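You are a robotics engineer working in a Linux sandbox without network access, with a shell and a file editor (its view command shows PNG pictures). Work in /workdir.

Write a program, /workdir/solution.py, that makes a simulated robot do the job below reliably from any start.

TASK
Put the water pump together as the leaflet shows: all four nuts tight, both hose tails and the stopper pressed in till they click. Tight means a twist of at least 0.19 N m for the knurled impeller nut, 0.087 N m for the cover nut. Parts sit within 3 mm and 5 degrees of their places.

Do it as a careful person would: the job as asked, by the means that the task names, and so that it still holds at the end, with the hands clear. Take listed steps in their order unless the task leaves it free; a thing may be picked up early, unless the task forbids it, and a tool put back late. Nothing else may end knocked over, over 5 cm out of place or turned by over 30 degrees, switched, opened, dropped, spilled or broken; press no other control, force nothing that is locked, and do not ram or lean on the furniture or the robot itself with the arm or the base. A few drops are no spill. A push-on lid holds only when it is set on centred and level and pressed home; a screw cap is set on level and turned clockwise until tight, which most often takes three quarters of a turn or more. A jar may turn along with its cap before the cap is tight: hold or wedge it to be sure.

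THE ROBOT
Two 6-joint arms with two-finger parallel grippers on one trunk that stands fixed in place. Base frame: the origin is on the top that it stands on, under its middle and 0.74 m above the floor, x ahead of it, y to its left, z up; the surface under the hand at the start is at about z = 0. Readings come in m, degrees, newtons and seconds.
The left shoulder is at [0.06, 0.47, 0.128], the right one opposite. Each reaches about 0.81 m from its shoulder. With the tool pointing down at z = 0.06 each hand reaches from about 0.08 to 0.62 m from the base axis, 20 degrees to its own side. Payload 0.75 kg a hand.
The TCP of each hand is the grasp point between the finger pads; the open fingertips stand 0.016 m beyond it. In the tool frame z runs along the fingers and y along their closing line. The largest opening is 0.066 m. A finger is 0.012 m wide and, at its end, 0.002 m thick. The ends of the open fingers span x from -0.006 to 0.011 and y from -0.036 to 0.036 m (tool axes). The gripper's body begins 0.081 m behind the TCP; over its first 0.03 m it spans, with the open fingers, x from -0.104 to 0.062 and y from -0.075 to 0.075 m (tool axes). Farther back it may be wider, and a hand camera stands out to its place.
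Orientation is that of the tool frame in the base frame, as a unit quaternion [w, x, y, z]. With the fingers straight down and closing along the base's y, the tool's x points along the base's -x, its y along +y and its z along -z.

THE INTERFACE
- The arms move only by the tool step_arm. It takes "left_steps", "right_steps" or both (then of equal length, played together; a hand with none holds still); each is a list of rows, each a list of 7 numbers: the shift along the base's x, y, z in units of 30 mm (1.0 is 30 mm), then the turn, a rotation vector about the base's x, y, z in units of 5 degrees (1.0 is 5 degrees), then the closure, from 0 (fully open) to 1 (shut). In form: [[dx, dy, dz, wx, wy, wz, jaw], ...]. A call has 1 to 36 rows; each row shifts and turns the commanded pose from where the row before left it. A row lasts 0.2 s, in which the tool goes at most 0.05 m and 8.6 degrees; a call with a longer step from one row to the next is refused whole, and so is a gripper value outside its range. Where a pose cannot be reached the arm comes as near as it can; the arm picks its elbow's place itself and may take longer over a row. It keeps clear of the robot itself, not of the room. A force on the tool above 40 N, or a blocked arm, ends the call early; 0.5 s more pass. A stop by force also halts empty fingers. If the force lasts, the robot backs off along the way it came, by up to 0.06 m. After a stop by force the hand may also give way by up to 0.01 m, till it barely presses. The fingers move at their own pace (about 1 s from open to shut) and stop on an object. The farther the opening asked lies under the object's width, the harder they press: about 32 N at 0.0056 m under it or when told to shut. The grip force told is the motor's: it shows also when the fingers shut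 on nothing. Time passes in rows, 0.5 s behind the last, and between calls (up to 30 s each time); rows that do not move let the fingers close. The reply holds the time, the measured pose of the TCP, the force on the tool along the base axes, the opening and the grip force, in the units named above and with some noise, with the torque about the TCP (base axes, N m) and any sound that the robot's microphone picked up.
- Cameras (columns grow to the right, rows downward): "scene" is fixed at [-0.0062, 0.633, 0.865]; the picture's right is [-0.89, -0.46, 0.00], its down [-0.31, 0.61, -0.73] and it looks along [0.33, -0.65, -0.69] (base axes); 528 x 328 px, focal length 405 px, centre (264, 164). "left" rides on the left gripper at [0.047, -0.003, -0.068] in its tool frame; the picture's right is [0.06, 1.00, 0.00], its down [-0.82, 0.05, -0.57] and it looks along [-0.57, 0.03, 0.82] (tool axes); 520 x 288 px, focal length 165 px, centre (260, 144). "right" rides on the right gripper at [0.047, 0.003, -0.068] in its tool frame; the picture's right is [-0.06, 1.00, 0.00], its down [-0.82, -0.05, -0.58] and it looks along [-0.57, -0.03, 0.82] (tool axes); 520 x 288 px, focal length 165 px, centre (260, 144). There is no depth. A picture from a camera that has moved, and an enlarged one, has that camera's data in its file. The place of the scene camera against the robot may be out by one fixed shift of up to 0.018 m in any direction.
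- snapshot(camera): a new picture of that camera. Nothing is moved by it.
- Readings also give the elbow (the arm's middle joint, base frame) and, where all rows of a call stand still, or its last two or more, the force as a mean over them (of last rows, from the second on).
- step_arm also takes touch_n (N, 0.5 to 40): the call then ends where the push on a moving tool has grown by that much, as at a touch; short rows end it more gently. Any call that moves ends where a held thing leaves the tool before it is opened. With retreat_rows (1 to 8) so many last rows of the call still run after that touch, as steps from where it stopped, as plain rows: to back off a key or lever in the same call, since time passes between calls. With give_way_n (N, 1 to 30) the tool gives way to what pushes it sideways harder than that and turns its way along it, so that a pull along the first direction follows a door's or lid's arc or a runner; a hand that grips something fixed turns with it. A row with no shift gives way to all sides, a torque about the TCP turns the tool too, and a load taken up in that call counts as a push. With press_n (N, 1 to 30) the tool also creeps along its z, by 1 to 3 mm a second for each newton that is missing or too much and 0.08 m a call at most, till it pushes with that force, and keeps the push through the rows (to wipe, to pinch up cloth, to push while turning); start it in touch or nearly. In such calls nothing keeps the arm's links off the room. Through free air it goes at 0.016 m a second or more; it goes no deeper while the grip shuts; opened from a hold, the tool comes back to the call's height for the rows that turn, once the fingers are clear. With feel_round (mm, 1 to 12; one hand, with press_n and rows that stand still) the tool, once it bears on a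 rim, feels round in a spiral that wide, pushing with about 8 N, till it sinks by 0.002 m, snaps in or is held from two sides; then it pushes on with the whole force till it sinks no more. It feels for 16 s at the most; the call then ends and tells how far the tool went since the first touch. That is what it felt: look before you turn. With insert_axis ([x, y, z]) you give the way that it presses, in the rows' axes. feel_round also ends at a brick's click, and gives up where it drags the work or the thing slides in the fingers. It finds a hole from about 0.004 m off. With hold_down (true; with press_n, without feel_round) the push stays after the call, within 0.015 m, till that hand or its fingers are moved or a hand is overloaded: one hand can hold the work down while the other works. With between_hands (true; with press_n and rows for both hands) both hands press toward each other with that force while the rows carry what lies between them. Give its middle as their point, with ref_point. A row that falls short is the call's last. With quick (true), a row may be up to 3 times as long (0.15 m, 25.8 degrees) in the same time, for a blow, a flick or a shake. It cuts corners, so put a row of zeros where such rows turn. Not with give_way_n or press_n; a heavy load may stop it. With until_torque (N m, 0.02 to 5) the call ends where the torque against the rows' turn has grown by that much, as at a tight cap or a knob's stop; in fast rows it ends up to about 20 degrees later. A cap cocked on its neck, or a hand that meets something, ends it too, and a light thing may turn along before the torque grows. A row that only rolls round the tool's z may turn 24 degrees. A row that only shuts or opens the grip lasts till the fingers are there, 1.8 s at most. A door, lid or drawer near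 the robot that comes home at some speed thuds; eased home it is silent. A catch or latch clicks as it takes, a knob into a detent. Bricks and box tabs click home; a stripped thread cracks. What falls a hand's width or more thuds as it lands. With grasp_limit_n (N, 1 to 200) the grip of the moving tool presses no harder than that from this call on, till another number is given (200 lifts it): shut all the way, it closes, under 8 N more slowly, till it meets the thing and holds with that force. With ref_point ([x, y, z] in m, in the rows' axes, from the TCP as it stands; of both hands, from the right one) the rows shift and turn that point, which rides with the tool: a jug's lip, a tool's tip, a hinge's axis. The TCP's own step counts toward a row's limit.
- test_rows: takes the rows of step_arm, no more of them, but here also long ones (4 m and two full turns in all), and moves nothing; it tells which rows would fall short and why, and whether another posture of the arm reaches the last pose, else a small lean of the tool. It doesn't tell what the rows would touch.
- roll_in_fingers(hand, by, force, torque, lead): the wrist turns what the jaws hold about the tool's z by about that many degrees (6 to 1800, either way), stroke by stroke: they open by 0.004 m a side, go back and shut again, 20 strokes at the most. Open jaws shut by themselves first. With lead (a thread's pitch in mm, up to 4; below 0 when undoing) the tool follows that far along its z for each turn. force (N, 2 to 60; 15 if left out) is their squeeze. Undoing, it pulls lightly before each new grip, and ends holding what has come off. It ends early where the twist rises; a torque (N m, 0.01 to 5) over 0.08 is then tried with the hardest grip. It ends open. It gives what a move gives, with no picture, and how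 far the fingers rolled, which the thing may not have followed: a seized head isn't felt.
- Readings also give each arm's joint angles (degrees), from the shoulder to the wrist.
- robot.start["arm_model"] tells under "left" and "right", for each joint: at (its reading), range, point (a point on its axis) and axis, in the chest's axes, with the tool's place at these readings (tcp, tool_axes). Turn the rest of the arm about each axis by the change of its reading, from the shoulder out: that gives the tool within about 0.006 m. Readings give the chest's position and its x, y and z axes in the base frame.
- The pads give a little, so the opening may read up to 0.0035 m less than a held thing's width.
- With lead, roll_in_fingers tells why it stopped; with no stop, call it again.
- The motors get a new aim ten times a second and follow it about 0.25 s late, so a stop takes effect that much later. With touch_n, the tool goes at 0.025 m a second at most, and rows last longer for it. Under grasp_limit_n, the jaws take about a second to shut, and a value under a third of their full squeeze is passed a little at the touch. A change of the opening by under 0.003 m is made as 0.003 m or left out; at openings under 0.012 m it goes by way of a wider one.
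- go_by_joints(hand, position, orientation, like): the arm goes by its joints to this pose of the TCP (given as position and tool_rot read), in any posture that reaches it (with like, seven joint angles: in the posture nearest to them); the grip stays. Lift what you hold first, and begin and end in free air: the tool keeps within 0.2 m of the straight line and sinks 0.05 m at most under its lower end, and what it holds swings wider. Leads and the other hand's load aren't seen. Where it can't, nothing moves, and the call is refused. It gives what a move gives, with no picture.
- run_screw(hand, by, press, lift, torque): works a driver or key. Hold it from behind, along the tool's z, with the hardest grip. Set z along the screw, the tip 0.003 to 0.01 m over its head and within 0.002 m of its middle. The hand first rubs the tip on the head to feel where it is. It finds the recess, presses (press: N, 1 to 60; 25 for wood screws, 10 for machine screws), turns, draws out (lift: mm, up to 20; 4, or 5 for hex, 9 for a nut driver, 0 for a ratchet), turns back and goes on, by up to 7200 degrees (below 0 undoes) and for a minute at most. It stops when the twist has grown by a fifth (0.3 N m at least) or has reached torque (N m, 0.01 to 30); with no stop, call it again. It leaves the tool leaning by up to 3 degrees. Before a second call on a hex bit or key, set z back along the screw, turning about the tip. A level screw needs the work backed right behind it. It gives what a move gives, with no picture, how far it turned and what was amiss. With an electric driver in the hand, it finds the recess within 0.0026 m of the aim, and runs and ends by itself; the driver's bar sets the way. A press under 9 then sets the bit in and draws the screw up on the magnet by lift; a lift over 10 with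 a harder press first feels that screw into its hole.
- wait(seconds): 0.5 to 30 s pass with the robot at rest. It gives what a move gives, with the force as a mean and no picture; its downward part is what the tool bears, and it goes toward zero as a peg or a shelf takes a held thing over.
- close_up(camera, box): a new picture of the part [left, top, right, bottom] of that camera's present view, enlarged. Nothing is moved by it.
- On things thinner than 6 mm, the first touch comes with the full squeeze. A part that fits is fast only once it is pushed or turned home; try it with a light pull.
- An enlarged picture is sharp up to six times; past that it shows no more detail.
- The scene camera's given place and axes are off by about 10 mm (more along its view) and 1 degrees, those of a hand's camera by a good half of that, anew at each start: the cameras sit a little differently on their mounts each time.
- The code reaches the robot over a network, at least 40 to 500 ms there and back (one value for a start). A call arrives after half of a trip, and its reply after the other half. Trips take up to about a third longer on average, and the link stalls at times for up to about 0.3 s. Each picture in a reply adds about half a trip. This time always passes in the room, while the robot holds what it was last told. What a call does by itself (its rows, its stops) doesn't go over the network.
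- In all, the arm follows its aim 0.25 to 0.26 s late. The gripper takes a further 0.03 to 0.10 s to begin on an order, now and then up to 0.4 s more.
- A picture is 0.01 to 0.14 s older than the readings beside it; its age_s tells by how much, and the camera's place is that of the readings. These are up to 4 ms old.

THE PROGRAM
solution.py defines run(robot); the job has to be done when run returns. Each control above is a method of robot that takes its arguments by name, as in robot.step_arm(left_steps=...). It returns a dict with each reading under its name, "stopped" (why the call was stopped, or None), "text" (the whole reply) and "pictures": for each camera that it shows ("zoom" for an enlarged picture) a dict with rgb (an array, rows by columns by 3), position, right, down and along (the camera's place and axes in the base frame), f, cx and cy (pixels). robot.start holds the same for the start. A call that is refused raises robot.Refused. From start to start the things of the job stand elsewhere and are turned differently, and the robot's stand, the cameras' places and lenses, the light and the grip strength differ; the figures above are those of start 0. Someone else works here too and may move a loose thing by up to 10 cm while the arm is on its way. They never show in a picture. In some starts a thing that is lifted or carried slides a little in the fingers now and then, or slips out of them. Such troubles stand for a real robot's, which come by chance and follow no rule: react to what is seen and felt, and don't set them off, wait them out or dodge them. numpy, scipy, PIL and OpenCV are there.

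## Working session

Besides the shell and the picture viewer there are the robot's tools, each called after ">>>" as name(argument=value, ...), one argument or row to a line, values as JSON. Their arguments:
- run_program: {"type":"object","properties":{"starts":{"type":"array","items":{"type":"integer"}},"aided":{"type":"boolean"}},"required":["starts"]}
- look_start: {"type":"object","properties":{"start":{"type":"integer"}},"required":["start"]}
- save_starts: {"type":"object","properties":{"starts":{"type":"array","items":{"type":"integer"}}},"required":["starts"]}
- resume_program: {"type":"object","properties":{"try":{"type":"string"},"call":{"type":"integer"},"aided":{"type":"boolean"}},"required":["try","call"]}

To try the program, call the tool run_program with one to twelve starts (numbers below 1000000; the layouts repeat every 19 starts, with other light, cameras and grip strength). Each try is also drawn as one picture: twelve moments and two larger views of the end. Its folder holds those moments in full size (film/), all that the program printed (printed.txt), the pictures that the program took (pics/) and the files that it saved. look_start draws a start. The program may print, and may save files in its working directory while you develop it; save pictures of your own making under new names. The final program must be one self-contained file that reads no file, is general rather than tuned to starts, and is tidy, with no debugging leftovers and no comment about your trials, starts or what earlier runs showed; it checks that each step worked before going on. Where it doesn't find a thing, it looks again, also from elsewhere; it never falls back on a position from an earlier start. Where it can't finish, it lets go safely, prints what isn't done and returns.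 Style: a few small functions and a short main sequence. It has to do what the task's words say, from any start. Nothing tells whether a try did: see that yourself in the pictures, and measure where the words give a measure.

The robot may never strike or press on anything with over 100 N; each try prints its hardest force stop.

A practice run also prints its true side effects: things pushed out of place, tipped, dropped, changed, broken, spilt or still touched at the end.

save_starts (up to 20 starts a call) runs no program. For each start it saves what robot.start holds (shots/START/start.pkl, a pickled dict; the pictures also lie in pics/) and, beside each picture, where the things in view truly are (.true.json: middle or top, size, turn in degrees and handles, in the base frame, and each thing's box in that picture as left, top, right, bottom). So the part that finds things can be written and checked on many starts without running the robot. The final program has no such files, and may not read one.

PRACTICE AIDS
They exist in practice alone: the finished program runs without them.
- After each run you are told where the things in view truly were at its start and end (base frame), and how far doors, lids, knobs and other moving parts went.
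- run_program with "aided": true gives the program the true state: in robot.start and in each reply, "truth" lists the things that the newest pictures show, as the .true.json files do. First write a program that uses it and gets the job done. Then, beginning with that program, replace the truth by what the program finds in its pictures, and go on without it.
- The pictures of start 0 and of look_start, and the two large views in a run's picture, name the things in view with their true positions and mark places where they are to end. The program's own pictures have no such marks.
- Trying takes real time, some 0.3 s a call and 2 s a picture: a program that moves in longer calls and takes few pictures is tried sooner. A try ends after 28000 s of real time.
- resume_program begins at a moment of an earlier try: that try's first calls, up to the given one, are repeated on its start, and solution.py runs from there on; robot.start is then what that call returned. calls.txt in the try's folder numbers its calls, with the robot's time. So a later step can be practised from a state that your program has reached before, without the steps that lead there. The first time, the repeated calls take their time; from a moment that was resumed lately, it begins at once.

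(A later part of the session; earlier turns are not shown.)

```bash
cd /workdir; cat src/f_look.py
```

```text
# ---------------------------------------------------------------- getting one's bearings

def viewpoints(bench, arm, point, distance, leans=range(-30, 46, 15)):
    """Free poses of the hand from which its camera sees the point clear of the fingers."""
    turn, lean, roll = np.array(list(product(range(-60, 61, 30), leans, range(-135, 136, 45)))).T
    T = leaning(bearing(point - arm.shoulder) + turn, lean, roll)
    T[:, :3, 3] = point - carry(T, [arm.lens[:3, 3]])[:, 0] - distance * (T[:, :3, :3] @ [-0.29, 0, 0.957])
    return T[(joint_room(arm.joints(T)) > 12) & (bench.room(arm, T, FULL_OPENING, load=True) > 0.02)]


def take_view(bench, point, distance, whim=0.0, slant=0, arms=None):
    """Brings a camera to where it sees the point past all else, at about this slant; with whim, from a chance side."""
    arms = arms or sorted(bench.arms, key=lambda arm: norm(arm.shoulder - point) + whim * RNG.normal() / 20)
    for farther, arm in product((0, 0.03, 0.07), arms):
        poses = viewpoints(bench, arm, point, distance + farther)
        if len(poses):
            sight = (poses @ arm.lens)[:, :3, 3] - point
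            free = bench.clearance((point + sight[:, None] * np.linspace(0.3, 0.9, 8)[:, None]).reshape(-1, 3))
            cost = np.abs(angle(sight, UP) - slant) / 10 + np.abs(arm.joints(poses) - arm.q).sum(1) / 150 + whim * RNG.normal(size=len(poses))
            bench.go(arm, poses[np.argmin(cost - 200 * free.reshape(len(poses), -1).min(1).clip(max=0.03))])
            if arm.width < 0.06 and not arm.held:
                arm.open(FULL_OPENING)
            return arm
    raise Failed("there is no place to look from")


def look_down(bench, point, radius, distance, **how):
    """A picture of the ball round a point, from above."""
    return take_view(bench, point, distance, **how).view(point, radius)


def look(bench, arm, thing, T=None, margin=0.008):
    """A close-up of a thing, with all that may hide it as screens."""
    T = thing.T if T is None else T
    view = arm.view(carry(T, thing.shape.middle), thing.shape.radius + margin)
    view.screens = [s for s in bench.solids([thing]) if norm(s[1][:3, 3] - T[:3, 3]) < 0.2]
    if arm.held and arm.held is not thing:
        view.screens.append((arm.held.shape, arm.hand @ arm.hold))
    return view


def patches(view, mask, height):
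    """The connected patches of a mask, the largest first: (area in square mm, place on that level, mask)."""
    mask = cv2.morphologyEx(mask.astype(np.uint8), cv2.MORPH_OPEN, np.ones((3, 3)))
    count, labels, stats, centres = cv2.connectedComponentsWithStats(cv2.morphologyEx(mask, cv2.MORPH_CLOSE, np.ones((5, 5))))
    places = view.on_plane(centres, height)
    areas = stats[:, 4] * (carry(inv(view.T), places)[:, 2] / view.f / MM) ** 2
    return [(areas[i], places[i], labels == i) for i in np.argsort(-areas) if i > 0 and areas[i] > 40]


def sight_motor(view, T, turns):
    """Seeks the motor widely round pose T; gives its pose and the share of its edges that were found."""
    reach = view.f * 0.06 / norm(T[:3, 3] - view.T[:3, 3])
    fits = [fit([view], MOTOR, start, doubt(10, 15, 6, 6), reaches=(16, 10, 6, 4, 3))
            for start in scan(view, MOTOR, np.array([rise(h) @ T @ spin(a) for a in turns for h in (-0.02, 0, 0.02)]), reach)[:12]]
    return max(fits, key=itemgetter(1))


def fit_trims(bench):
    """Fits both arms' trims, and the motor's place on the board, to all sightings of the motor; stray ones count little."""
    spread = np.r_[np.tile([2.5] * 5 + [3, 3, 3, 1.5, 1.5, 3, 6, 6, 6], 2), 50, 50, 10]

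    def motor(x):
        return nudge(bench.motor.T, [x[28], x[29], 0, 0, 0, x[30]])

    def misses(x):
        rows = [x / spread]
        for arm, trim in zip(bench.arms, (x[:14], x[14:28])):
            if arm.sightings:
                q, seen = map(np.array, zip(*arm.sightings))
                miss = gap(inv(motor(x)) @ arm.hands(q, trim) @ arm.lens @ seen, np.eye(4)) / np.repeat([0.3, 0.12], 3)
                rows.append((miss / (1 + (miss ** 2).sum(1, keepdims=True) / 20) ** 0.35).ravel())
        return np.concatenate(rows)
    x = least_squares(misses, np.r_[bench.arms[0].trim, bench.arms[1].trim, 0, 0, 0]).x
    bench.arms[0].trim, bench.arms[1].trim, bench.motor.T = x[:14], x[14:28], motor(x)


def find_motor(bench):
    """Looks at each large blue thing till one is the motor."""
    for y, arm in product((0, -0.15, 0.15, -0.3, 0.3), bench.arms):
        with suppress(Failed):
            view = look_down(bench, np.array([0.3, y, 0.1]), 1, 0.33, arms=[arm])
            for area, place, _ in patches(view, view.tints == BLUE, FLANGE_TOP):
                if area > 2500 and 0.1 < place[0] < 0.55 and abs(place[1]) < 0.4:
                    near = look_down(bench, place, 0.11, 0.25, arms=[arm])
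                    T, share = sight_motor(near, pose(place), range(0, 120, 10))
                    if share > 0.55:
                        bench.motor.T = pose([*T[:2, 3], FLANGE_TOP]) @ spin(bearing(T[:2, 0]))
                        arm.sightings.append((near.q, inv(near.T) @ T))
                        return fit_trims(bench)
    raise Failed("the motor is not to be seen")


def calibrate(bench, arm):
    """Looks at the motor from several sides, and learns from that where the hand truly is."""
    motor, tried = bench.motor, []
    for _ in range(16):
        wide = len(arm.sightings) < 3
        poses = viewpoints(bench, arm, motor.middle, 0.22 if wide else 0.16, leans=(0, 20, 40))
        if tried:
            unlike = norm((arm.joints(poses)[:, None] - tried) * [2, 2, 2, 1, 1, 0.7], axis=2).min(1)
            bench.go(arm, poses[np.argsort(unlike)[int(len(poses) * RNG.uniform(0.85, 0.99))]])
        else:
            bench.go(arm, arm.nearest(poses))
        tried.append(arm.q)
        view = look(bench, arm, motor, margin=0.035 if wide else 0)
        T, share = sight_motor(view, motor.T, range(-16, 17, 8)) if wide else best_fit(
            [view], MOTOR, motor.T, doubt(3, 3, 1, 1.5), tries=10, reaches=WIDE)
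        if share > 0.55:
            arm.sightings.append((view.q, inv(view.T) @ T))
            fit_trims(bench)
        if len(arm.sightings) >= 8:
            return
    raise Failed(f"the {arm.side} camera does not find the motor")


def find_leaflet(bench, views):
    """The box that the leaflet fills: it leans back from the nearest edge of the large white patch behind the motor."""
    points = np.zeros((0, 3))
    for view in views:
        ground = carry(inv(bench.site), view.on_plane(view.grid(1), BOARD_TOP).reshape(-1, 3)).reshape(*view.tints.shape, 3)
        light = view.tone.mean(2) > 1.08 * np.median(view.tone.mean(2)[view.tints <= WOOD])
        behind = (np.abs(ground[..., 0] - 0.3) < 0.2) & (np.abs(ground[..., 1]) < 0.45)
        for area, _, mask in patches(view, (view.tints == GREY) & light & behind, BOARD_TOP):
            if area > 6000:
                points = np.r_[points, ground[mask]]
    if not len(points):
        raise Failed("the leaflet is not to be seen")
    near = np.percentile(points[:, 0], 0.2)
    sides = np.percentile(points[points[:, 0] < near + 0.025, 1], [0, 100])
    return bench.site @ pose([near, sides.mean(), BOARD_TOP], [0, 24, 0]), (0.1, 0, 0.15), (0.1, np.ptp(sides) / 2 + 0.01, 0.16)


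def get_bearings(bench, attempt):
    """Learns the hands' true poses, and finds the motor, the way it faces and the leaflet."""
    for arm in bench.arms:
        bench.travel(arm, np.array([np.copysign(25 + 8 * attempt, arm.shoulder[1]), -8, 102, 0, 78, 0]))
        arm.trim, arm.sightings = np.zeros(14), []
        arm.learn_lens()
    find_motor(bench)
    for arm in bench.arms:
        calibrate(bench, arm)
    views = [look_down(bench, bench.motor.T[:3, 3] + [0.07, 0, -0.05], 1, 0.33, arms=[arm]) for arm in bench.arms[::-1]]
    for view in views:
        view.screens = bench.solids()
    bench.motor.T = max(bench.motor.T @ spin(np.arange(0, 360, 120)),
                        key=lambda T: sum(fit([view], MOTOR_FOOT, T, doubt(3, 2, 0.5, 1), reaches=(6, 4, 3))[1] for view in views))
    bench.site = pose(bench.motor.T[:3, 3] * [1, 1, 0]) @ spin((bearing(bench.motor.T[:2, 0]) + 45) % 90 - 45)
    views += [look_down(bench, carry(bench.site, [0.13, y, 0.06]), 1, 0.3, slant=25) for y in (0.27, -0.27)]
    bench.leaflet = find_leaflet(bench, views)


# ---------------------------------------------------------------- finding the parts

LIKELY, SURE = 0.36, 0.5     # picture scores
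Blob = namedtuple("Blob", "area place mask tints")


def open_ground(bench, view, margin=0.003):
    """The pixels at which the camera sees the ground past the fingers and all known things."""
    px = view.grid(4)
    free = view.shows(view.on_plane(px.reshape(-1, 2), 0.02))
    for height in (0.005, 0.014, 0.022, 0.03, 0.045, 0.06, 0.08, 0.1, 0.13):
        free[free] = bench.clearance(view.on_plane(px.reshape(-1, 2)[free], height)) > margin
    return cv2.resize(free.reshape(px.shape[:2]).astype(np.uint8), view.size, interpolation=cv2.INTER_NEAREST) > 0


def blobs(view, free, level=0.02):
    """The patches that have a sharp outline, as stains in the wood have not, and are no label on the loose cover."""
    spans = [(cv2.dilate(view.tone, np.ones((n, n))) - cv2.erode(view.tone, np.ones((n, n)))).max(2) for n in (4, 11)]
    found = []
    for tints in ([GREY], [BLUE], [RED], [*range(RED + 1, len(TINTS))]):
        for area, place, mask in patches(view, np.isin(view.tints, tints) & free, level):
            border = cv2.morphologyEx(mask.astype(np.uint8), cv2.MORPH_GRADIENT, np.ones((3, 3))) > 0
            near, far = spans[0][border], spans[1][border]
            step, contrast, sharpness = np.percentile([near, far, near / (far + 1)], 80, axis=1)
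            label = level < FLANGE_TOP and np.mean(view.tints[border & ~mask] == BLUE) > 0.5
            if step > 18 and (sharpness > 0.5 or contrast > 80) and not label:
                found.append(Blob(area, place, mask, tints))
    return sorted(found, key=lambda blob: -blob.area)


def suspects(bench, view, blob):
    """The loose parts that may be this blob, by its colour and size."""
    tint = np.bincount(view.tints[blob.mask]).argmax()
    return [t for t in bench.things if not t.mounted and 0.04 < blob.area / (np.pi * (t.shape.radius / MM) ** 2) < 1.6
            and max(PAINTS[paint][tint] for paint in t.shape.paint if paint != "any") >= 0.6]


def supports(thing, view, place, lying):
    """What the thing may rest on where it shows at this place: the height of its lowest point, and how that tips it."""
    radius, around = thing.shape.radius, ray(np.arange(0, 360, 10))
    x, y = np.clip(view.pixels(place + around * (radius + 0.008)), 0, view.size - 1).astype(int).T
    board, wood = (view.tints[y, x] == tint for tint in (BOARD, WOOD))
    floors = [floor for floor, seen in ((BOARD_TOP, board), (0, wood)) if seen.sum() > 2] or [BOARD_TOP]
    slopes = [] if len(floors) < 2 else [18] if lying else [a for a in (11, 22, 35, 50) if a * radius < 1.3]
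    edge = ray(bearing(around[wood].sum(0) - around[board].sum(0)) + 90)
    tips = [0 * UP] + [a * way for a in (10, 22, 40) for way in around[::6] if thing.fallen and not lying]
    if place[2] > FLANGE_TOP:
        return list(product(PUMP_LEVELS[:2 + (radius > 0.025)], tips))
    return [*product(floors, tips), *[(0, a * edge) for a in slopes]] + [(2 * BOARD_TOP, 0 * UP)] * (thing.shape is GASKET or thing.fallen)


def resting_poses(thing, view, place):
    """The ways in which the thing may rest so that its middle shows where the place does."""
    shape, poses = thing.shape, []
    for tilt in (0, 90, 180) if thing.fallen and thing.period <= 15 else thing.tilts:
        yaws = range(0, 360, 10) if tilt == 90 or shape is COVER else [0]
        for yaw, roll, (floor, tip) in product(yaws, shape.rolls[::2] if tilt == 90 else shape.rolls, supports(thing, view, place, tilt == 90)):
            T = pose(turn=tip) @ spin(yaw) @ pose(turn=[0, tilt, 0]) @ spin(roll) @ pose(-shape.middle)
            poses.append(pose(view.on_plane(view.pixels(place), floor - carry(T, shape.fixed[0])[:, 2].min())) @ T)
    return np.array(poses)


def rate(view, thing, blob, resting, start):
    """Fits the thing to the blob; gives its score and pose. One of the wrong size would seem to float or sink."""
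    shape = thing.shape
    T, share = fit([view], shape, start, doubt(3, 2, 5, 8), reaches=(9, 6, 4, 3))
    if thing.period > 15:
        turns = np.arange(0, 120, 3) if shape is GASKET else np.arange(-9, 10, 3)
        T = max(T @ spin(turns), key=lambda T: view.match(shape, T, 3)[3].mean())
        T, share = fit([view], shape, T, doubt(3, 2, 5, 8), reaches=(6, 4, 3))
    paint, covered = likeness(view, shape, T, blob.mask)
    shown, afloat = view.shows(carry(T, shape.fixed[0])).mean(), carry(T - resting, shape.middle)[2]
    overturned = np.abs(angle(T[:3, 2], UP) - thing.tilts).min() > 55
    return share * paint * shown * covered ** 0.5 * 0.85 ** overturned / (1 + (afloat / 0.007) ** 4), T, resting


def recognise(view, thing, blob):
    """How well the thing explains the blob, and at which pose."""
    reach = view.f * (0.006 + 0.35 * thing.shape.radius) / norm(blob.place - view.T[:3, 3])
    poses = scan(view, thing.shape, scan(view, thing.shape, resting_poses(thing, view, blob.place), reach)[:60], reach / 3)
    best = max((rate(view, thing, blob, T, T) for T in poses[:12]), key=itemgetter(0))
    for _ in range(25):
        if 0.2 < best[0] < 0.6:
            best = max(best, rate(view, thing, blob, best[2], nudge(best[1], RNG.normal(size=6) * doubt(1.5, 1, 5, 5))), key=itemgetter(0))
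    return best[:2]


def examine(bench, blob, whim):
    """Takes a close look at the whole of a blob; gives score and pose for each shape that it may well be."""
    radius, slant = 0, 30 * (whim > 1 or any(thing.fallen and not thing.mounted for thing in bench.things))
    for _ in range(3):
        radius, first = max(radius, 0.025 + np.sqrt(blob.area) * 0.55 * MM), blob
        view = look_down(bench, blob.place, radius, 0.13 + radius, whim=whim, slant=slant)
        close = norm(view.on_plane(view.grid(1), 0.02) - blob.place, axis=2) < radius / 2
        blob = next((b for b in blobs(view, open_ground(bench, view)) if b.tints == first.tints and close[b.mask].any()), None)
        if blob is None:
            return {}
        if not (blob.mask[[6, -7]].any() or blob.mask[:, [6, -7]].any() or blob.area > 3 * first.area):
            break
    view.screens = [s for s in bench.solids() if norm(s[1][:3, 3] - blob.place) < 0.2]
    find = {shape: recognise(view, t, blob) for shape, t in {t.shape: t for t in suspects(bench, view, blob)}.items()}
    return {shape: result for shape, result in find.items() if result[0] > max(0.25, 0.8 * best_score(find))}


def best_score(find):
    return max((score for score, _ in find.values()), default=0)


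def assign(wanted, finds):
    """Shares the finds out among the wanted parts so that they fit best as a whole."""
    scores = np.array([[find.get(thing.shape, [0])[0] for find in finds] for thing in wanted])
    for thing in wanted:
        thing.score, thing.T = 0, None
    for i, j in zip(*linear_sum_assignment(scores * (scores > LIKELY), maximize=True)):
        if scores[i, j] > LIKELY:
            wanted[i].score, wanted[i].T = finds[j][wanted[i].shape]


def note_board(bench, view, free):
    """Adds the picture's board and wood to those seen before, and fits the board's rectangle to them."""
    px = view.grid(6).reshape(-1, 2)
    x, y = px.astype(int).T
    points, tints = view.on_plane(px, BOARD_TOP), view.tints[y, x]
    keep = free[y, x] & (tints <= WOOD) & (angle(view.T[:3, 3] - points, UP) < 50)
    bench.ground = np.r_[bench.ground, np.c_[carry(inv(bench.site), points)[:, :2], 1 - 2 * tints][keep]]
    low, high = np.full(2, -1.0), np.full(2, 1.0)
    for axis in (0, 1, 0, 1):
        strip = bench.ground[(bench.ground[:, 1 - axis] > low[1 - axis]) & (bench.ground[:, 1 - axis] < high[1 - axis])]
        strip = strip[np.argsort(strip[:, axis])]
        total = np.cumsum(strip[:, 2])
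        if (strip[:, 2] > 0).sum() < 300:
            return
        last = np.argmax(total - np.minimum.accumulate(total))
        low[axis], high[axis] = strip[[total[:last + 1].argmin(), last], axis]
    bench.board = bench.site, (*(low + high) / 2, 0), (*(high - low) / 2, BOARD_TOP)


def note_clutter(bench, views):
    """Fills what else lies on the board, such as the gasket's rest and the nut driver, with balls."""
    balls = []
    for view in views:
        px = view.grid(1)
        ground = view.on_plane(px.reshape(-1, 2), BOARD_TOP)
        inside = (np.abs(carry(inv(bench.site), ground) - bench.board[1]) < np.array(bench.board[2]) - [0.008, 0.008, -1]).all(1)
        inside &= angle(view.T[:3, 3] - ground, UP) < 45
        mask = ~np.isin(view.tints, (BOARD, RED)) & inside.reshape(px.shape[:2]) & open_ground(bench, view, 0.002)
        depth = cv2.distanceTransform(np.pad(mask.astype(np.uint8), 1), cv2.DIST_L2, 5)[1:-1, 1:-1]
        for pixel, size in zip(*[a[(depth > 3) & (depth > cv2.dilate(depth, np.ones((5, 5))) - 0.3)] for a in (px, depth)]):
            radius = min(size * carry(inv(view.T), view.on_plane(pixel, 0.02))[2] / view.f, 0.017)
            ball = np.r_[view.on_plane(pixel, BOARD_TOP + max(radius, 0.01)), radius]
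            if radius > 0.003 and norm(np.reshape(balls, (-1, 4)) - ball, axis=1).min(initial=1) > 0.7 * radius:
                balls.append(ball)
    balls = np.reshape(balls, (-1, 4))
    bench.balls = balls[bench.clearance(balls[:, :3], [t for t in bench.things if t.shape is GASKET]) > balls[:, 3] + 0.006]


def tiles(bench, places, whim):
    """Looks at these places of the table in their order, as many at a time as a picture shows."""
    while len(places := places[(bench.clearance(places + 0.01 * UP) > 0.004) & (places[:, 0] > 0)]):
        spot = places[norm(places - places[0], axis=1) < 0.11].mean(0)
        try:
            view = look_down(bench, spot if bench.clearance(spot[None] + 0.05 * UP) > 0.02 else places[0], 0.085, 0.21, whim=whim)
        except Failed:
            places = places[norm(places - places[0], axis=1) > 0.05]
            continue
        free = open_ground(bench, view)
        note_board(bench, view, free)
        yield view, [blob for blob in blobs(view, free) if angle(view.T[:3, 3] - blob.place, UP) < 55 and suspects(bench, view, blob)]
        seen = np.pad(cv2.erode(np.pad(free.astype(np.uint8), 1), np.ones((21, 21)))[1:-1, 1:-1], 1)
        x, y = np.clip(view.pixels(places) + 1, 0, view.size + 1).astype(int).T
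        places = places[1:][((seen[y, x] == 0) | (angle(view.T[:3, 3] - places, UP) > 50))[1:]]


def sweep(bench, wanted, near=None, whim=0.0):
    """Seeks the wanted parts round a place, or else all over the board and, if need be, beyond. Gives the pictures."""
    local = np.array(list(product(np.arange(-0.28, 0.3, 0.02), np.arange(-0.52, 0.53, 0.02), [BOARD_TOP])))
    places, views, finds, examined = carry(bench.site, local), [], [], np.zeros((0, 3))
    order = local @ [0.3, 1, 0] if near is None else norm((places - near)[:, :2], axis=1)
    inner = (np.abs(local[:, :2]) < [0.19, 0.41]).all(1)
    assign(wanted, finds)
    for zone, enough in [(inner, 1), (~inner, LIKELY)] if near is None else [(order < 0.15, SURE), (abs(order - 0.2) < 0.05, LIKELY)]:
        pictures = tiles(bench, places[zone][np.argsort(order[zone])], whim)
        while min(thing.score for thing in wanted) < enough and (tile := next(pictures, None)):
            views.append(tile[0])
            for blob in tile[1]:
                if norm(examined - blob.place, axis=1).min(initial=1) > 0.015 and bench.clearance(blob.place[None]) > 0.003:
                    examined = np.r_[examined, [blob.place]]
                    with suppress(Failed):
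                        finds.append(examine(bench, blob, whim))
                        if 0 < best_score(finds[-1]) < SURE:
                            finds[-1] = max(finds[-1], examine(bench, blob, whim + 2), key=best_score)
                    assign(wanted, finds)
    return views


def survey(bench, whim):
    """Finds all loose parts anew, and what else lies on the board."""
    loose, bench.balls = [thing for thing in bench.things if not thing.mounted], np.zeros((0, 4))
    note_clutter(bench, sweep(bench, loose, whim=whim))


def seek_on_pump(bench, thing, whim):
    """Looks whether a part that fell has come to lie on the pump, beside those that are mounted."""
    middle, thing.score = bench.motor.middle, LIKELY if whim else SURE
    view = look_down(bench, middle, 0.05 + thing.shape.radius, 0.2, whim=whim)
    over_pump = norm(view.on_plane(view.grid(1), middle[2]) - middle, axis=2) < 0.06 + thing.shape.radius
    view.screens, taken = bench.solids([thing]), [middle] + [t.middle for t in bench.things if t.mounted]
    for blob in blobs(view, over_pump, middle[2]):
        if thing in suspects(bench, view, blob):
            score, T = recognise(view, thing, blob)
            apart = thing.shape.radius > 0.025 or norm((taken - carry(T, thing.shape.middle))[:, :2], axis=1).min() > 0.008
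            if score > thing.score and apart and np.mean(bench.clearance(carry(T, thing.shape.fixed[0]), [thing]) > 0.003) > 0.4:
                thing.score, thing.T = score, T


def find_again(bench, thing, near):
    """Seeks a part that is not where it was, more than once and from other sides."""
    for whim in range(3):
        if thing.T is None and thing.fallen and (whim or norm((near - bench.motor.middle)[:2]) < 0.08):
            seek_on_pump(bench, thing, 2 * whim)
        if thing.T is None and not whim:
            sweep(bench, [thing], near)
        elif thing.T is None:
            survey(bench, whim)
    if thing.T is None:
        raise GiveUp(f"the {thing.name} is not to be found")
```

```bash
cd /workdir; ls runs | tail -5; ls runs/054* ; cat dev/fp.py; python3 dev/fp.py 308 4 0.7 765-782
```

```text
054_start307
054_start308
054_start309
054_start310
054_start311
runs/054_start300:
calls.txt
film
film.png
pics
printed.txt
solution.py

runs/054_start301:
calls.txt
film
film.png
pics
printed.txt
solution.py

runs/054_start302:
calls.txt
film
film.png
pics
printed.txt
solution.py

runs/054_start303:
calls.txt
film
film.png
pics
printed.txt
solution.py

runs/054_start304:
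calls.txt
film
film.png
pics
printed.txt
solution.py

runs/054_start305:
calls.txt
film
film.png
pics
printed.txt
solution.py

runs/054_start306:
calls.txt
film
film.png
pics
printed.txt
solution.py

runs/054_start307:
calls.txt
film
film.png
pics
printed.txt
solution.py

runs/054_start308:
calls.txt
film
film.png
pics
printed.txt
solution.py

runs/054_start309:
calls.txt
film
film.png
pics
printed.txt
solution.py

runs/054_start310:
calls.txt
film
film.png
pics
printed.txt
solution.py

runs/054_start311:
calls.txt
film
film.png
pics
printed.txt
solution.py
# fp.py run cols scale n n n-m ...  : montage of a final run's own pictures
import sys,glob,cv2,numpy as np,os
d=sorted(glob.glob(f'/workdir/runs/*_start{sys.argv[1]}'))[-1]; cols,scale=int(sys.argv[2]),float(sys.argv[3])
have={int(os.path.basename(f).split('_')[0]):f for f in glob.glob(d+'/pics/*_zoom.png')}; ims=[]
for a in sys.argv[4:]:
    lo,hi,*st=(list(map(int,a.split('-')))*2)[:3 if a.count('-')==2 else 2]
    for n in [n for n in sorted(have) if lo<=n<=hi][::(st or [1])[0]]:
        im=cv2.resize(cv2.imread(have[n]),(int(520*scale),int(288*scale)),interpolation=cv2.INTER_AREA); cv2.putText(im,str(n),(2,12),0,.45,(0,255,255),1); ims.append(im)
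ims+=[ims[0]*0]*(-len(ims)%cols)
cv2.imwrite('/tmp/v.png',np.vstack([np.hstack(ims[i:i+cols]) for i in range(0,len(ims),cols)])); print(len(ims))
8
```

```bash
cd /workdir; python3 dev/fp.py 308 4 0.7 660-790; ls runs/054_start308/pics | awk -F_ '$1>=660 && $1<=800' | tr '\n' ' ' | head -c 1500; head -c 600 runs/054_start308/calls.txt
```

```text
24
663_zoom.json 663_zoom.png 672_zoom.json 672_zoom.png 673_zoom.json 673_zoom.png 677_zoom.json 677_zoom.png 679_zoom.json 679_zoom.png 684_zoom.json 684_zoom.png 689_zoom.json 689_zoom.png 690_zoom.json 690_zoom.png 691_zoom.json 691_zoom.png 700_zoom.json 700_zoom.png 709_zoom.json 709_zoom.png 710_zoom.json 710_zoom.png 711_zoom.json 711_zoom.png 715_zoom.json 715_zoom.png 716_zoom.json 716_zoom.png 721_zoom.json 721_zoom.png 772_zoom.json 772_zoom.png 773_zoom.json 773_zoom.png 774_zoom.json 774_zoom.png 779_zoom.json 779_zoom.png 781_zoom.json 781_zoom.png 788_zoom.json 788_zoom.png 794_zoom.json 794_zoom.png 795_zoom.json 795_zoom.png 796_zoom.json 796_zoom.png 1 3.6 s step_arm
2 4.5 s go_by_joints
3 6.2 s step_arm
4 6.3 s close_up
5 10.1 s step_arm
6 10.2 s close_up
7 12.4 s step_arm
8 13.2 s go_by_joints
9 14.9 s step_arm
10 15.1 s close_up
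11 18.9 s step_arm
12 19.1 s close_up
13 24.1 s step_arm
14 24.2 s close_up
15 26.2 s step_arm
16 26.4 s close_up
17 27.7 s step_arm
18 27.9 s close_up
19 35.0 s step_arm
20 35.1 s close_up
21 41.5 s step_arm
22 41.6 s close_up
23 49.8 s step_arm
24 51.3 s step_arm
25 51.5 s close_up
26 58.8 s step_arm
27 58.9 s close_up
28 64.0 s step_arm
29 64.2 s close_up
30 68.4 s step_arm
31 68.6 s close_up
32 73.5 s step_a
```

View /tmp/v.png

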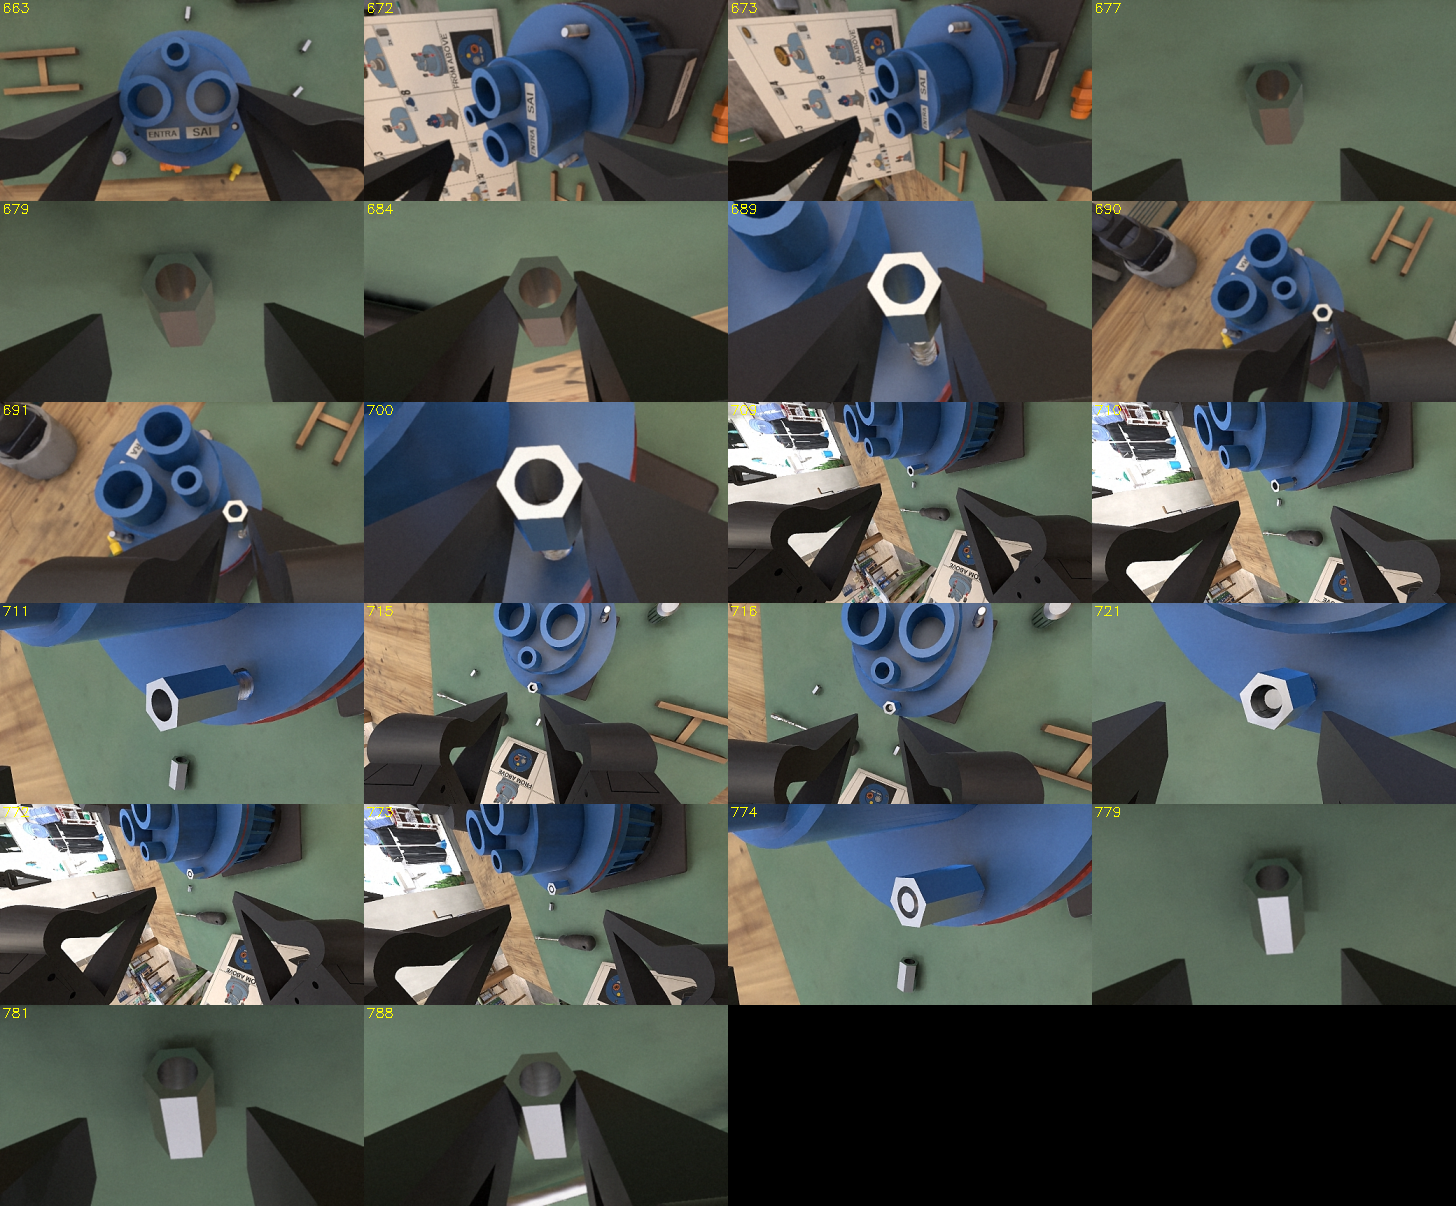

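```bash
cd /workdir; ls runs/054_start308/pics | awk -F_ '$1>=797 && $1<=1100' | grep png | tr '\n' ' ' | sed 's/_zoom.png//g'; sed -n 668,725p runs/054_start308/calls.txt | tr '\n' ';'
```

```text
1048 1049 1050 1054 1056 1061 1065 1066 1072 1080 1081 1084 1087 1097 1098 807 817 818 819 822 823 825 917 918 919 926 928 934 947 949 956 961 962 963 976 984 985 986 989 990 993 668 1410.8 s step_arm;669 1413.9 s step_arm;670 1415.2 s step_arm;671 1418.3 s step_arm;672 1421.4 s step_arm;673 1424.7 s step_arm;674 1428.3 s step_arm;675 1431.3 s step_arm;676 1434.8 s step_arm;677 1438.0 s step_arm;678 1441.3 s step_arm;679 1444.6 s step_arm;680 1447.8 s step_arm;681 1450.9 s step_arm;682 1454.7 s step_arm;683 1457.8 s step_arm;684 1460.9 s step_arm;685 1464.1 s step_arm;686 1467.3 s step_arm;687 1470.6 s step_arm;688 1474.1 s step_arm;689 1477.2 s step_arm;690 1480.6 s step_arm;691 1483.8 s step_arm;692 1486.8 s step_arm;693 1490.1 s step_arm;694 1494.0 s step_arm;695 1497.3 s step_arm;696 1500.7 s step_arm;697 1503.9 s step_arm;698 1507.3 s step_arm;699 1510.6 s step_arm;700 1513.2 s step_arm;701 1514.3 s step_arm;702 1515.8 s step_arm;703 1518.3 s step_arm;704 1521.4 s step_arm;705 1524.5 s step_arm;706 1526.8 s step_arm;707 1529.3 s step_arm;708 1530.4 s step_arm;709 1531.9 s step_arm;710 1534.1 s step_arm;711 1536.6 s step_arm;712 1538.1 s step_arm;713 1538.3 s close_up;714 1539.0 s close_up;715 1539.3 s close_up;716 1542.4 s step_arm;717 1547.2 s step_arm;718 1551.5 s step_arm;719 1552.4 s go_by_joints;720 1552.5 s close_up;721 1556.1 s step_arm;722 1556.2 s close_up;723 1559.4 s step_arm;724 1562.1 s step_arm;725 1564.8 s step_arm;
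```

```bash
cd /workdir; python3 dev/fp.py 308 3 1.0 711 774 819 919 986 1050; cp /tmp/v.png /tmp/v1.png; ls runs/054_start308/film
```

```text
6
00_0s.png
01_59s.png
02_147s.png
03_246s.png
04_394s.png
05_609s.png
06_936s.png
07_1157s.png
08_1425s.png
09_1764s.png
10_2305s.png
11_2785s.png
```

View /tmp/v1.png

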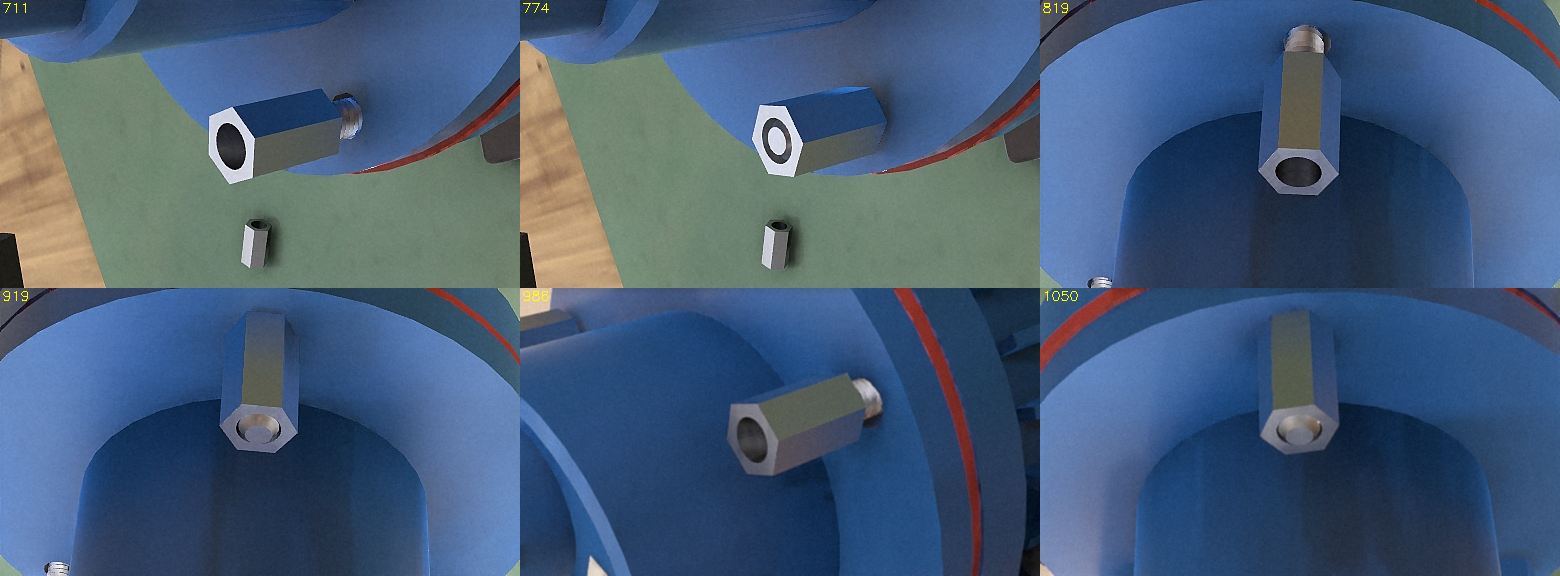

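```bash
cd /workdir; python3 - <<'E'
import cv2,numpy as np
d='runs/054_start308/pics/'
a=cv2.imread(d+'774_zoom.png')[60:200,210:400]; b=cv2.imread(d+'711_zoom.png')[60:200,190:380]
c=cv2.imread(d+'986_zoom.png')[0:140,0:190]; e=cv2.imread(d+'721_zoom.png')[70:210,160:350]
f=lambda x:cv2.resize(x,None,fx=4,fy=4,interpolation=cv2.INTER_CUBIC)
cv2.imwrite('/tmp/v.png',np.vstack([np.hstack([f(b),f(a)]),np.hstack([f(c),f(e)])]))
E
awk '$1>=652 && $1<=716 {printf "%s:%.1f:%s ", $1, $2-p, substr($4,1,2)} {p=$2}' runs/054_start308/calls.txt; echo; cat src/d_arm.py
```

```text
652:0.2:cl 653:0.6:cl 654:0.4:cl 655:4.4:st 656:2.4:st 657:0.9:go 658:0.1:cl 659:0.7:cl 660:2.7:st 661:3.1:st 662:3.1:st 663:3.0:st 664:0.2:cl 665:1.7:st 666:3.9:st 667:3.0:st 668:3.2:st 669:3.1:st 670:1.3:st 671:3.1:st 672:3.1:st 673:3.3:st 674:3.6:st 675:3.0:st 676:3.5:st 677:3.2:st 678:3.3:st 679:3.3:st 680:3.2:st 681:3.1:st 682:3.8:st 683:3.1:st 684:3.1:st 685:3.2:st 686:3.2:st 687:3.3:st 688:3.5:st 689:3.1:st 690:3.4:st 691:3.2:st 692:3.0:st 693:3.3:st 694:3.9:st 695:3.3:st 696:3.4:st 697:3.2:st 698:3.4:st 699:3.3:st 700:2.6:st 701:1.1:st 702:1.5:st 703:2.5:st 704:3.1:st 705:3.1:st 706:2.3:st 707:2.5:st 708:1.1:st 709:1.5:st 710:2.2:st 711:2.5:st 712:1.5:st 713:0.2:cl 714:0.7:cl 715:0.3:cl 716:3.1:st 

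# ---------------------------------------------------------------- one arm

SAG = np.array([0, -2.1, -0.4, 0, 0, 0])
FRICTION = np.array([0.08, 1.3, 0.58, 0.1, 0.15, 0.1])
TIP = np.array([2.5, 0, 16, 0, 0, 0])


class Arm:
    """One arm. The hand's frame lies between the fingertips; the trim makes up for what the motors misread."""

    def __init__(self, robot, side):
        self.robot, self.side, start = robot, side, robot.start
        self.shoulder = np.add(start["chest position"], start["arm_model"][side]["point"][1])
        self.read(start)
        picture = start["pictures"][side]
        self.mount = inv(self.tool) @ self.camera_pose(picture)
        self.focal, self.frame = picture["f"], np.array(picture["rgb"].shape[1::-1])
        self.command, self.aim, self.bias, self.way = self.q, self.q, np.zeros(6), np.zeros(6)
        self.trim, self.lens, self.other, self.jaw, self.adrift, self.clicks = np.zeros(14), None, None, 0.0, True, 0
        self.held, self.hold, self.source, self.sightings = None, None, None, []

    def read(self, reply):
        self.reply, self.width = reply, reply[self.side + "_width"]
        w, x, y, z = reply[self.side + "_tool_rot"]
        self.tool = pose(reply[self.side + "_position"], Rotation.from_quat([x, y, z, w]).as_rotvec(degrees=True))
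        self.q = backward(pose(-self.shoulder) @ self.tool)[0]

    @staticmethod
    def camera_pose(picture):
        axes = np.c_[picture["right"], picture["down"], picture["along"]]
        return pose(picture["position"], Rotation.from_matrix(axes).as_rotvec(degrees=True))

    def frames(self, trim):
        return pose(self.shoulder + trim[11:] * MM), nudge(np.eye(4), TIP + trim[5:11]), np.r_[trim[:5], 0]

    def hands(self, q, trim=None):
        """True poses of the hand at rows of joint readings."""
        base, tip, offset = self.frames(self.trim if trim is None else trim)
        return base @ forward(q + offset)[2] @ tip

    def joints(self, T):
        """Joint readings at which the hand truly has these poses."""
        base, tip, offset = self.frames(self.trim)
        return backward(inv(base) @ T @ inv(tip)) - offset

    def reach(self, T):
        """Joint readings for one pose; where that is too far off, with the hand leant outward as little as need be."""
        hinge = np.cross(ray(bearing(T[:3, 3] - self.shoulder)), UP)
        q = self.joints(nudge(T, np.outer(np.arange(0, 25, 0.25), np.r_[0, 0, 0, hinge])))
        return q[np.argmax(q[:, 2] > JOINT_LOW[2])]

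    @property
    def hand(self):
        return self.hands(self.q)[0]

    @property
    def holding(self):
        return bool(self.held) and abs(self.width - self.held.span(inv(self.hold)) + 0.0015) < 0.004

    def nearest(self, poses):
        return poses[np.abs(self.joints(poses) - self.q).sum(1).argmin()]

    def rows(self, commands):
        """Joint commands as rows, split where a row would be too long."""
        rows = []
        for q in commands:
            step = gap(*forward([self.command, q])[2])
            only_roll = np.abs(q - self.command)[:5].max() < 1e-6
            count = int(max(norm(step[:3]) / 42, norm(step[3:]) / (22 if only_roll else 7.8))) + 1
            T, self.command = forward(np.linspace(self.command, q, count + 1))[2], q
            rows += [[*row, self.jaw] for row in (gap(T[:-1], T[1:]) / [30, 30, 30, 5, 5, 5]).tolist()]
        return rows

    def jaw_row(self, width):
        self.jaw = float(np.clip(1 - width / FULL_OPENING, 0, 1))
        return [[0.0] * 6 + [self.jaw]]

    def play(self, rows, **options):
        for i in range(0, len(rows), 36):
            self.read(self.robot.step_arm(**{self.side + "_steps": rows[i:i + 36]}, **options))
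            self.clicks += any(sound in str(self.reply.get("heard")) for sound in ("click", "snap"))
            if self.reply["stopped"] or "out of reach" in self.reply["text"]:
                for arm in (self, self.other):
                    arm.read(self.reply)
                    arm.aim, arm.bias, arm.way, arm.adrift = arm.q, np.zeros(6), np.zeros(6), True
                    arm.command = arm.lead(arm.q)
                if any(word in str(self.reply["stopped"]) for word in ("force", "blocked")):
                    raise HeldUp(f"the {self.side} arm was held up")
                raise Failed(f"the {self.side} hand lost its hold or fell short")

    def anchor(self):
        """Rows only tell steps; this sets the commanded pose itself, so that it is known. Needs free air."""
        T = pose(self.shoulder) @ forward(self.command)[2][0]
        x, y, z, w = Rotation.from_matrix(T[:3, :3]).as_quat().tolist()
        with suppress(self.robot.Refused):
            self.read(self.robot.go_by_joints(hand=self.side, position=T[:3, 3].tolist(), orientation=[w, x, y, z],
                                              like=list(self.reply[self.side + "_joint angles"])))
            self.adrift = False

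    def lead(self, q):
        """The command that brings the joints to q against gravity, and against friction the way they move."""
        elbow, wrist, T = forward(q)
        load = np.hypot(*(0.4 * elbow + 0.6 * wrist + 0.6 * T[:, :3, 3])[0, :2])
        return q + self.bias + SAG * [1, load, 1, 1, 1, 1] + self.way * FRICTION * [1, load + 0.3, 1, 1, 1, 1]

    def drive(self, path, settle=False):
        """Leads the joints along the path. Settling takes the push against friction off again, so that they hold still."""
        commands, turned = [], self.aim
        for q in path:
            moved = np.abs(q - turned) > 0.08
            self.way, turned = np.where(moved, np.sign(q - turned), self.way), np.where(moved, q, turned)
            commands.append(self.lead(q))
        self.aim = path[-1]
        if settle:
            self.way = np.zeros(6)
            commands += [commands[-1]] * 2 + [self.lead(self.aim)] * 2
        self.play(self.rows(commands))

    def steps(self, a, b, pace):
        """The straight joint path from one posture to another, in steps of a row at this share of the full pace."""
        way = norm(gap(*self.hands(np.array([a, b])))[:3])
        return np.linspace(a, b, int(max(way / 26, np.abs(b - a).max() / 6) / pace) + 2)[1:]

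    def line(self, start, end, pace):
        """The joint path that takes the hand straight from one pose to another by at most so many mm a row."""
        step = gap(start, end)
        count = int(max(norm(step[:3]), 3 * norm(step[3:])) / pace) + 1
        path = np.array([self.reach(nudge(start, step * (i + 1) / count)) for i in range(count)])
        if joint_room(path).min() < -3 or np.abs(np.diff([*self.joints(start), *path], axis=0)).max() > 40:
            raise Failed(f"the {self.side} arm does not reach")
        return list(path)

    def glide(self, T, pace=4):
        """Moves the hand straight to pose T; gives what is left of the way."""
        self.drive(self.line(self.hands(self.aim)[0], T, pace))
        return gap(self.hand, T)

    def rates(self, point):
        """How a point that rides with the hand moves for a degree of each joint."""
        at, *moved = self.hands(self.q + np.r_[[np.zeros(6)], np.eye(6) * 0.1]) @ point
        return gap(at, np.array(moved)) * 10

    def arrive(self, T, point=np.eye(4), within=1.0, depth=1.0):
        """Glides to pose T, till a point that rides with the hand is in its place.

        The joints stick and slip in small moves, so a miss is mended by a new run-up. The shoulder and the pan may
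        not move at all; half of their error is left to the other joints."""
        back, weight = gap(T, self.hands(self.aim)[0])[:3], np.array([1, 1, 1, 0.05, 0.05, 0.5])
        back = pose(back / norm(back) * 0.012) @ T
        self.drive(self.line(self.hands(self.aim)[0], T, 3), settle=True)
        for tries in range(24):
            miss, rates = gap(self.hand @ point, T @ point), self.rates(point)
            aside = norm((miss - rates[1] * miss[2] / rates[1, 2])[:2])
            if aside < within + 0.025 * tries and abs(miss[2]) < depth + 0.08 * tries + max(self.force[2] - 5, 0) / 4:
                return
            if tries > 7 and norm(miss[:3]) > 7 or tries > 1 and norm(miss[:3]) > 3.5 and norm(self.force) > 20:
                break
            outer = np.linalg.lstsq((rates[2:] * weight).T, miss * weight)[0]
            self.bias = np.clip(self.bias + (self.aim - self.q + np.r_[0, 0, outer]) / min(2.5 + tries, 6), -1.5, 1.5)
            self.drive(self.line(T, back, 6) + self.line(back, T, 3), settle=True)
        if norm(gap(self.hand @ point, T @ point)[:3]) > 3.5:
            raise Failed(f"the {self.side} hand does not get to its place")

    def sink(self, depth):
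        """Lowers the hand by so many mm with the shoulder alone, so that no other joint slips."""
        step = np.eye(6)[1] * depth / -self.rates(np.eye(4))[1, 2]
        self.drive(self.aim + np.outer([0.25, 0.5, 0.75, 1], step))

    def relax(self):
        """Commands the joints to where they are, so that the hand does not push."""
        self.aim, self.bias, self.way = self.q, np.zeros(6), np.zeros(6)
        self.play(self.rows([self.lead(self.q)]))

    def level_rows(self):
        """A row in which the shoulder works the hand back to the height of its aim, from where the work has drawn it."""
        error = np.eye(6)[1] * gap(self.hand, self.hands(self.aim)[0])[2] / self.rates(np.eye(4))[1, 2]
        self.bias = np.clip(self.bias + 0.3 * error, -1.5, 1.5)
        return self.rows([self.lead(self.aim) + np.clip(2.5 * error, -0.6, 1.5)])

    def roll_rows(self, degrees):
        """Rows that turn the last joint alone."""
        self.aim = self.aim + np.eye(6)[5] * degrees
        return self.rows([self.command + np.eye(6)[5] * degrees] * 2)

    def open(self, width):
        self.play(self.jaw_row(width))

    def shut(self, force):
        self.play(self.jaw_row(0) * 2, grasp_limit_n=force)

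    @property
    def force(self):
        return np.array(self.reply[self.side + "_force"])

    @property
    def twist(self):
        return -np.dot(self.reply[self.side + "_torque"], self.tool[:3, 2])

    def view(self, point, radius):
        """An enlarged picture of the ball round a point of the room."""
        seen = carry(inv(self.hand @ self.lens), point)
        size, depth = self.frame, max(seen[2], 0.02)
        half = size / size[1] * np.clip(self.focal * radius * norm(seen) / depth ** 2, 24, size[1] / 2)
        centre = np.clip(self.focal * seen[:2] / depth + size / 2, half, size - half)
        box = np.clip(np.round([*centre - half, *centre + half]), 0, [*size, *size]).astype(int).tolist()
        picture = self.robot.close_up(camera=self.side, box=box)["pictures"]["zoom"]
        self.q = backward(pose(-self.shoulder) @ self.camera_pose(picture) @ inv(self.mount))[0]
        view = View(picture, self.hand @ self.lens, [planes @ inv(self.hand) for planes in finger_planes(self.width)])
        view.q = self.q
        return view

    def learn_lens(self):
        """Finds how the camera sits against the fingers, from a wide and a close picture of them."""
        self.lens = inv(nudge(np.eye(4), TIP)) @ self.mount
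        for width, radius, tries in ((0.03, 0.042, 400), (FULL_OPENING, 0.033, 10)):
            self.play(self.jaw_row(width) * 3)
            view = self.view(self.hand[:3, 3], radius)
            view.T, view.fingers = self.lens, []
            T, share = best_fit([view], finger_edges(self.width), np.eye(4), doubt(10, 10, 0.35, 0.35), tries, reaches=WIDE)
            self.lens = inv(T) @ self.lens
        if share < 0.6:
            raise Failed(f"the {self.side} camera does not show its fingers")
```

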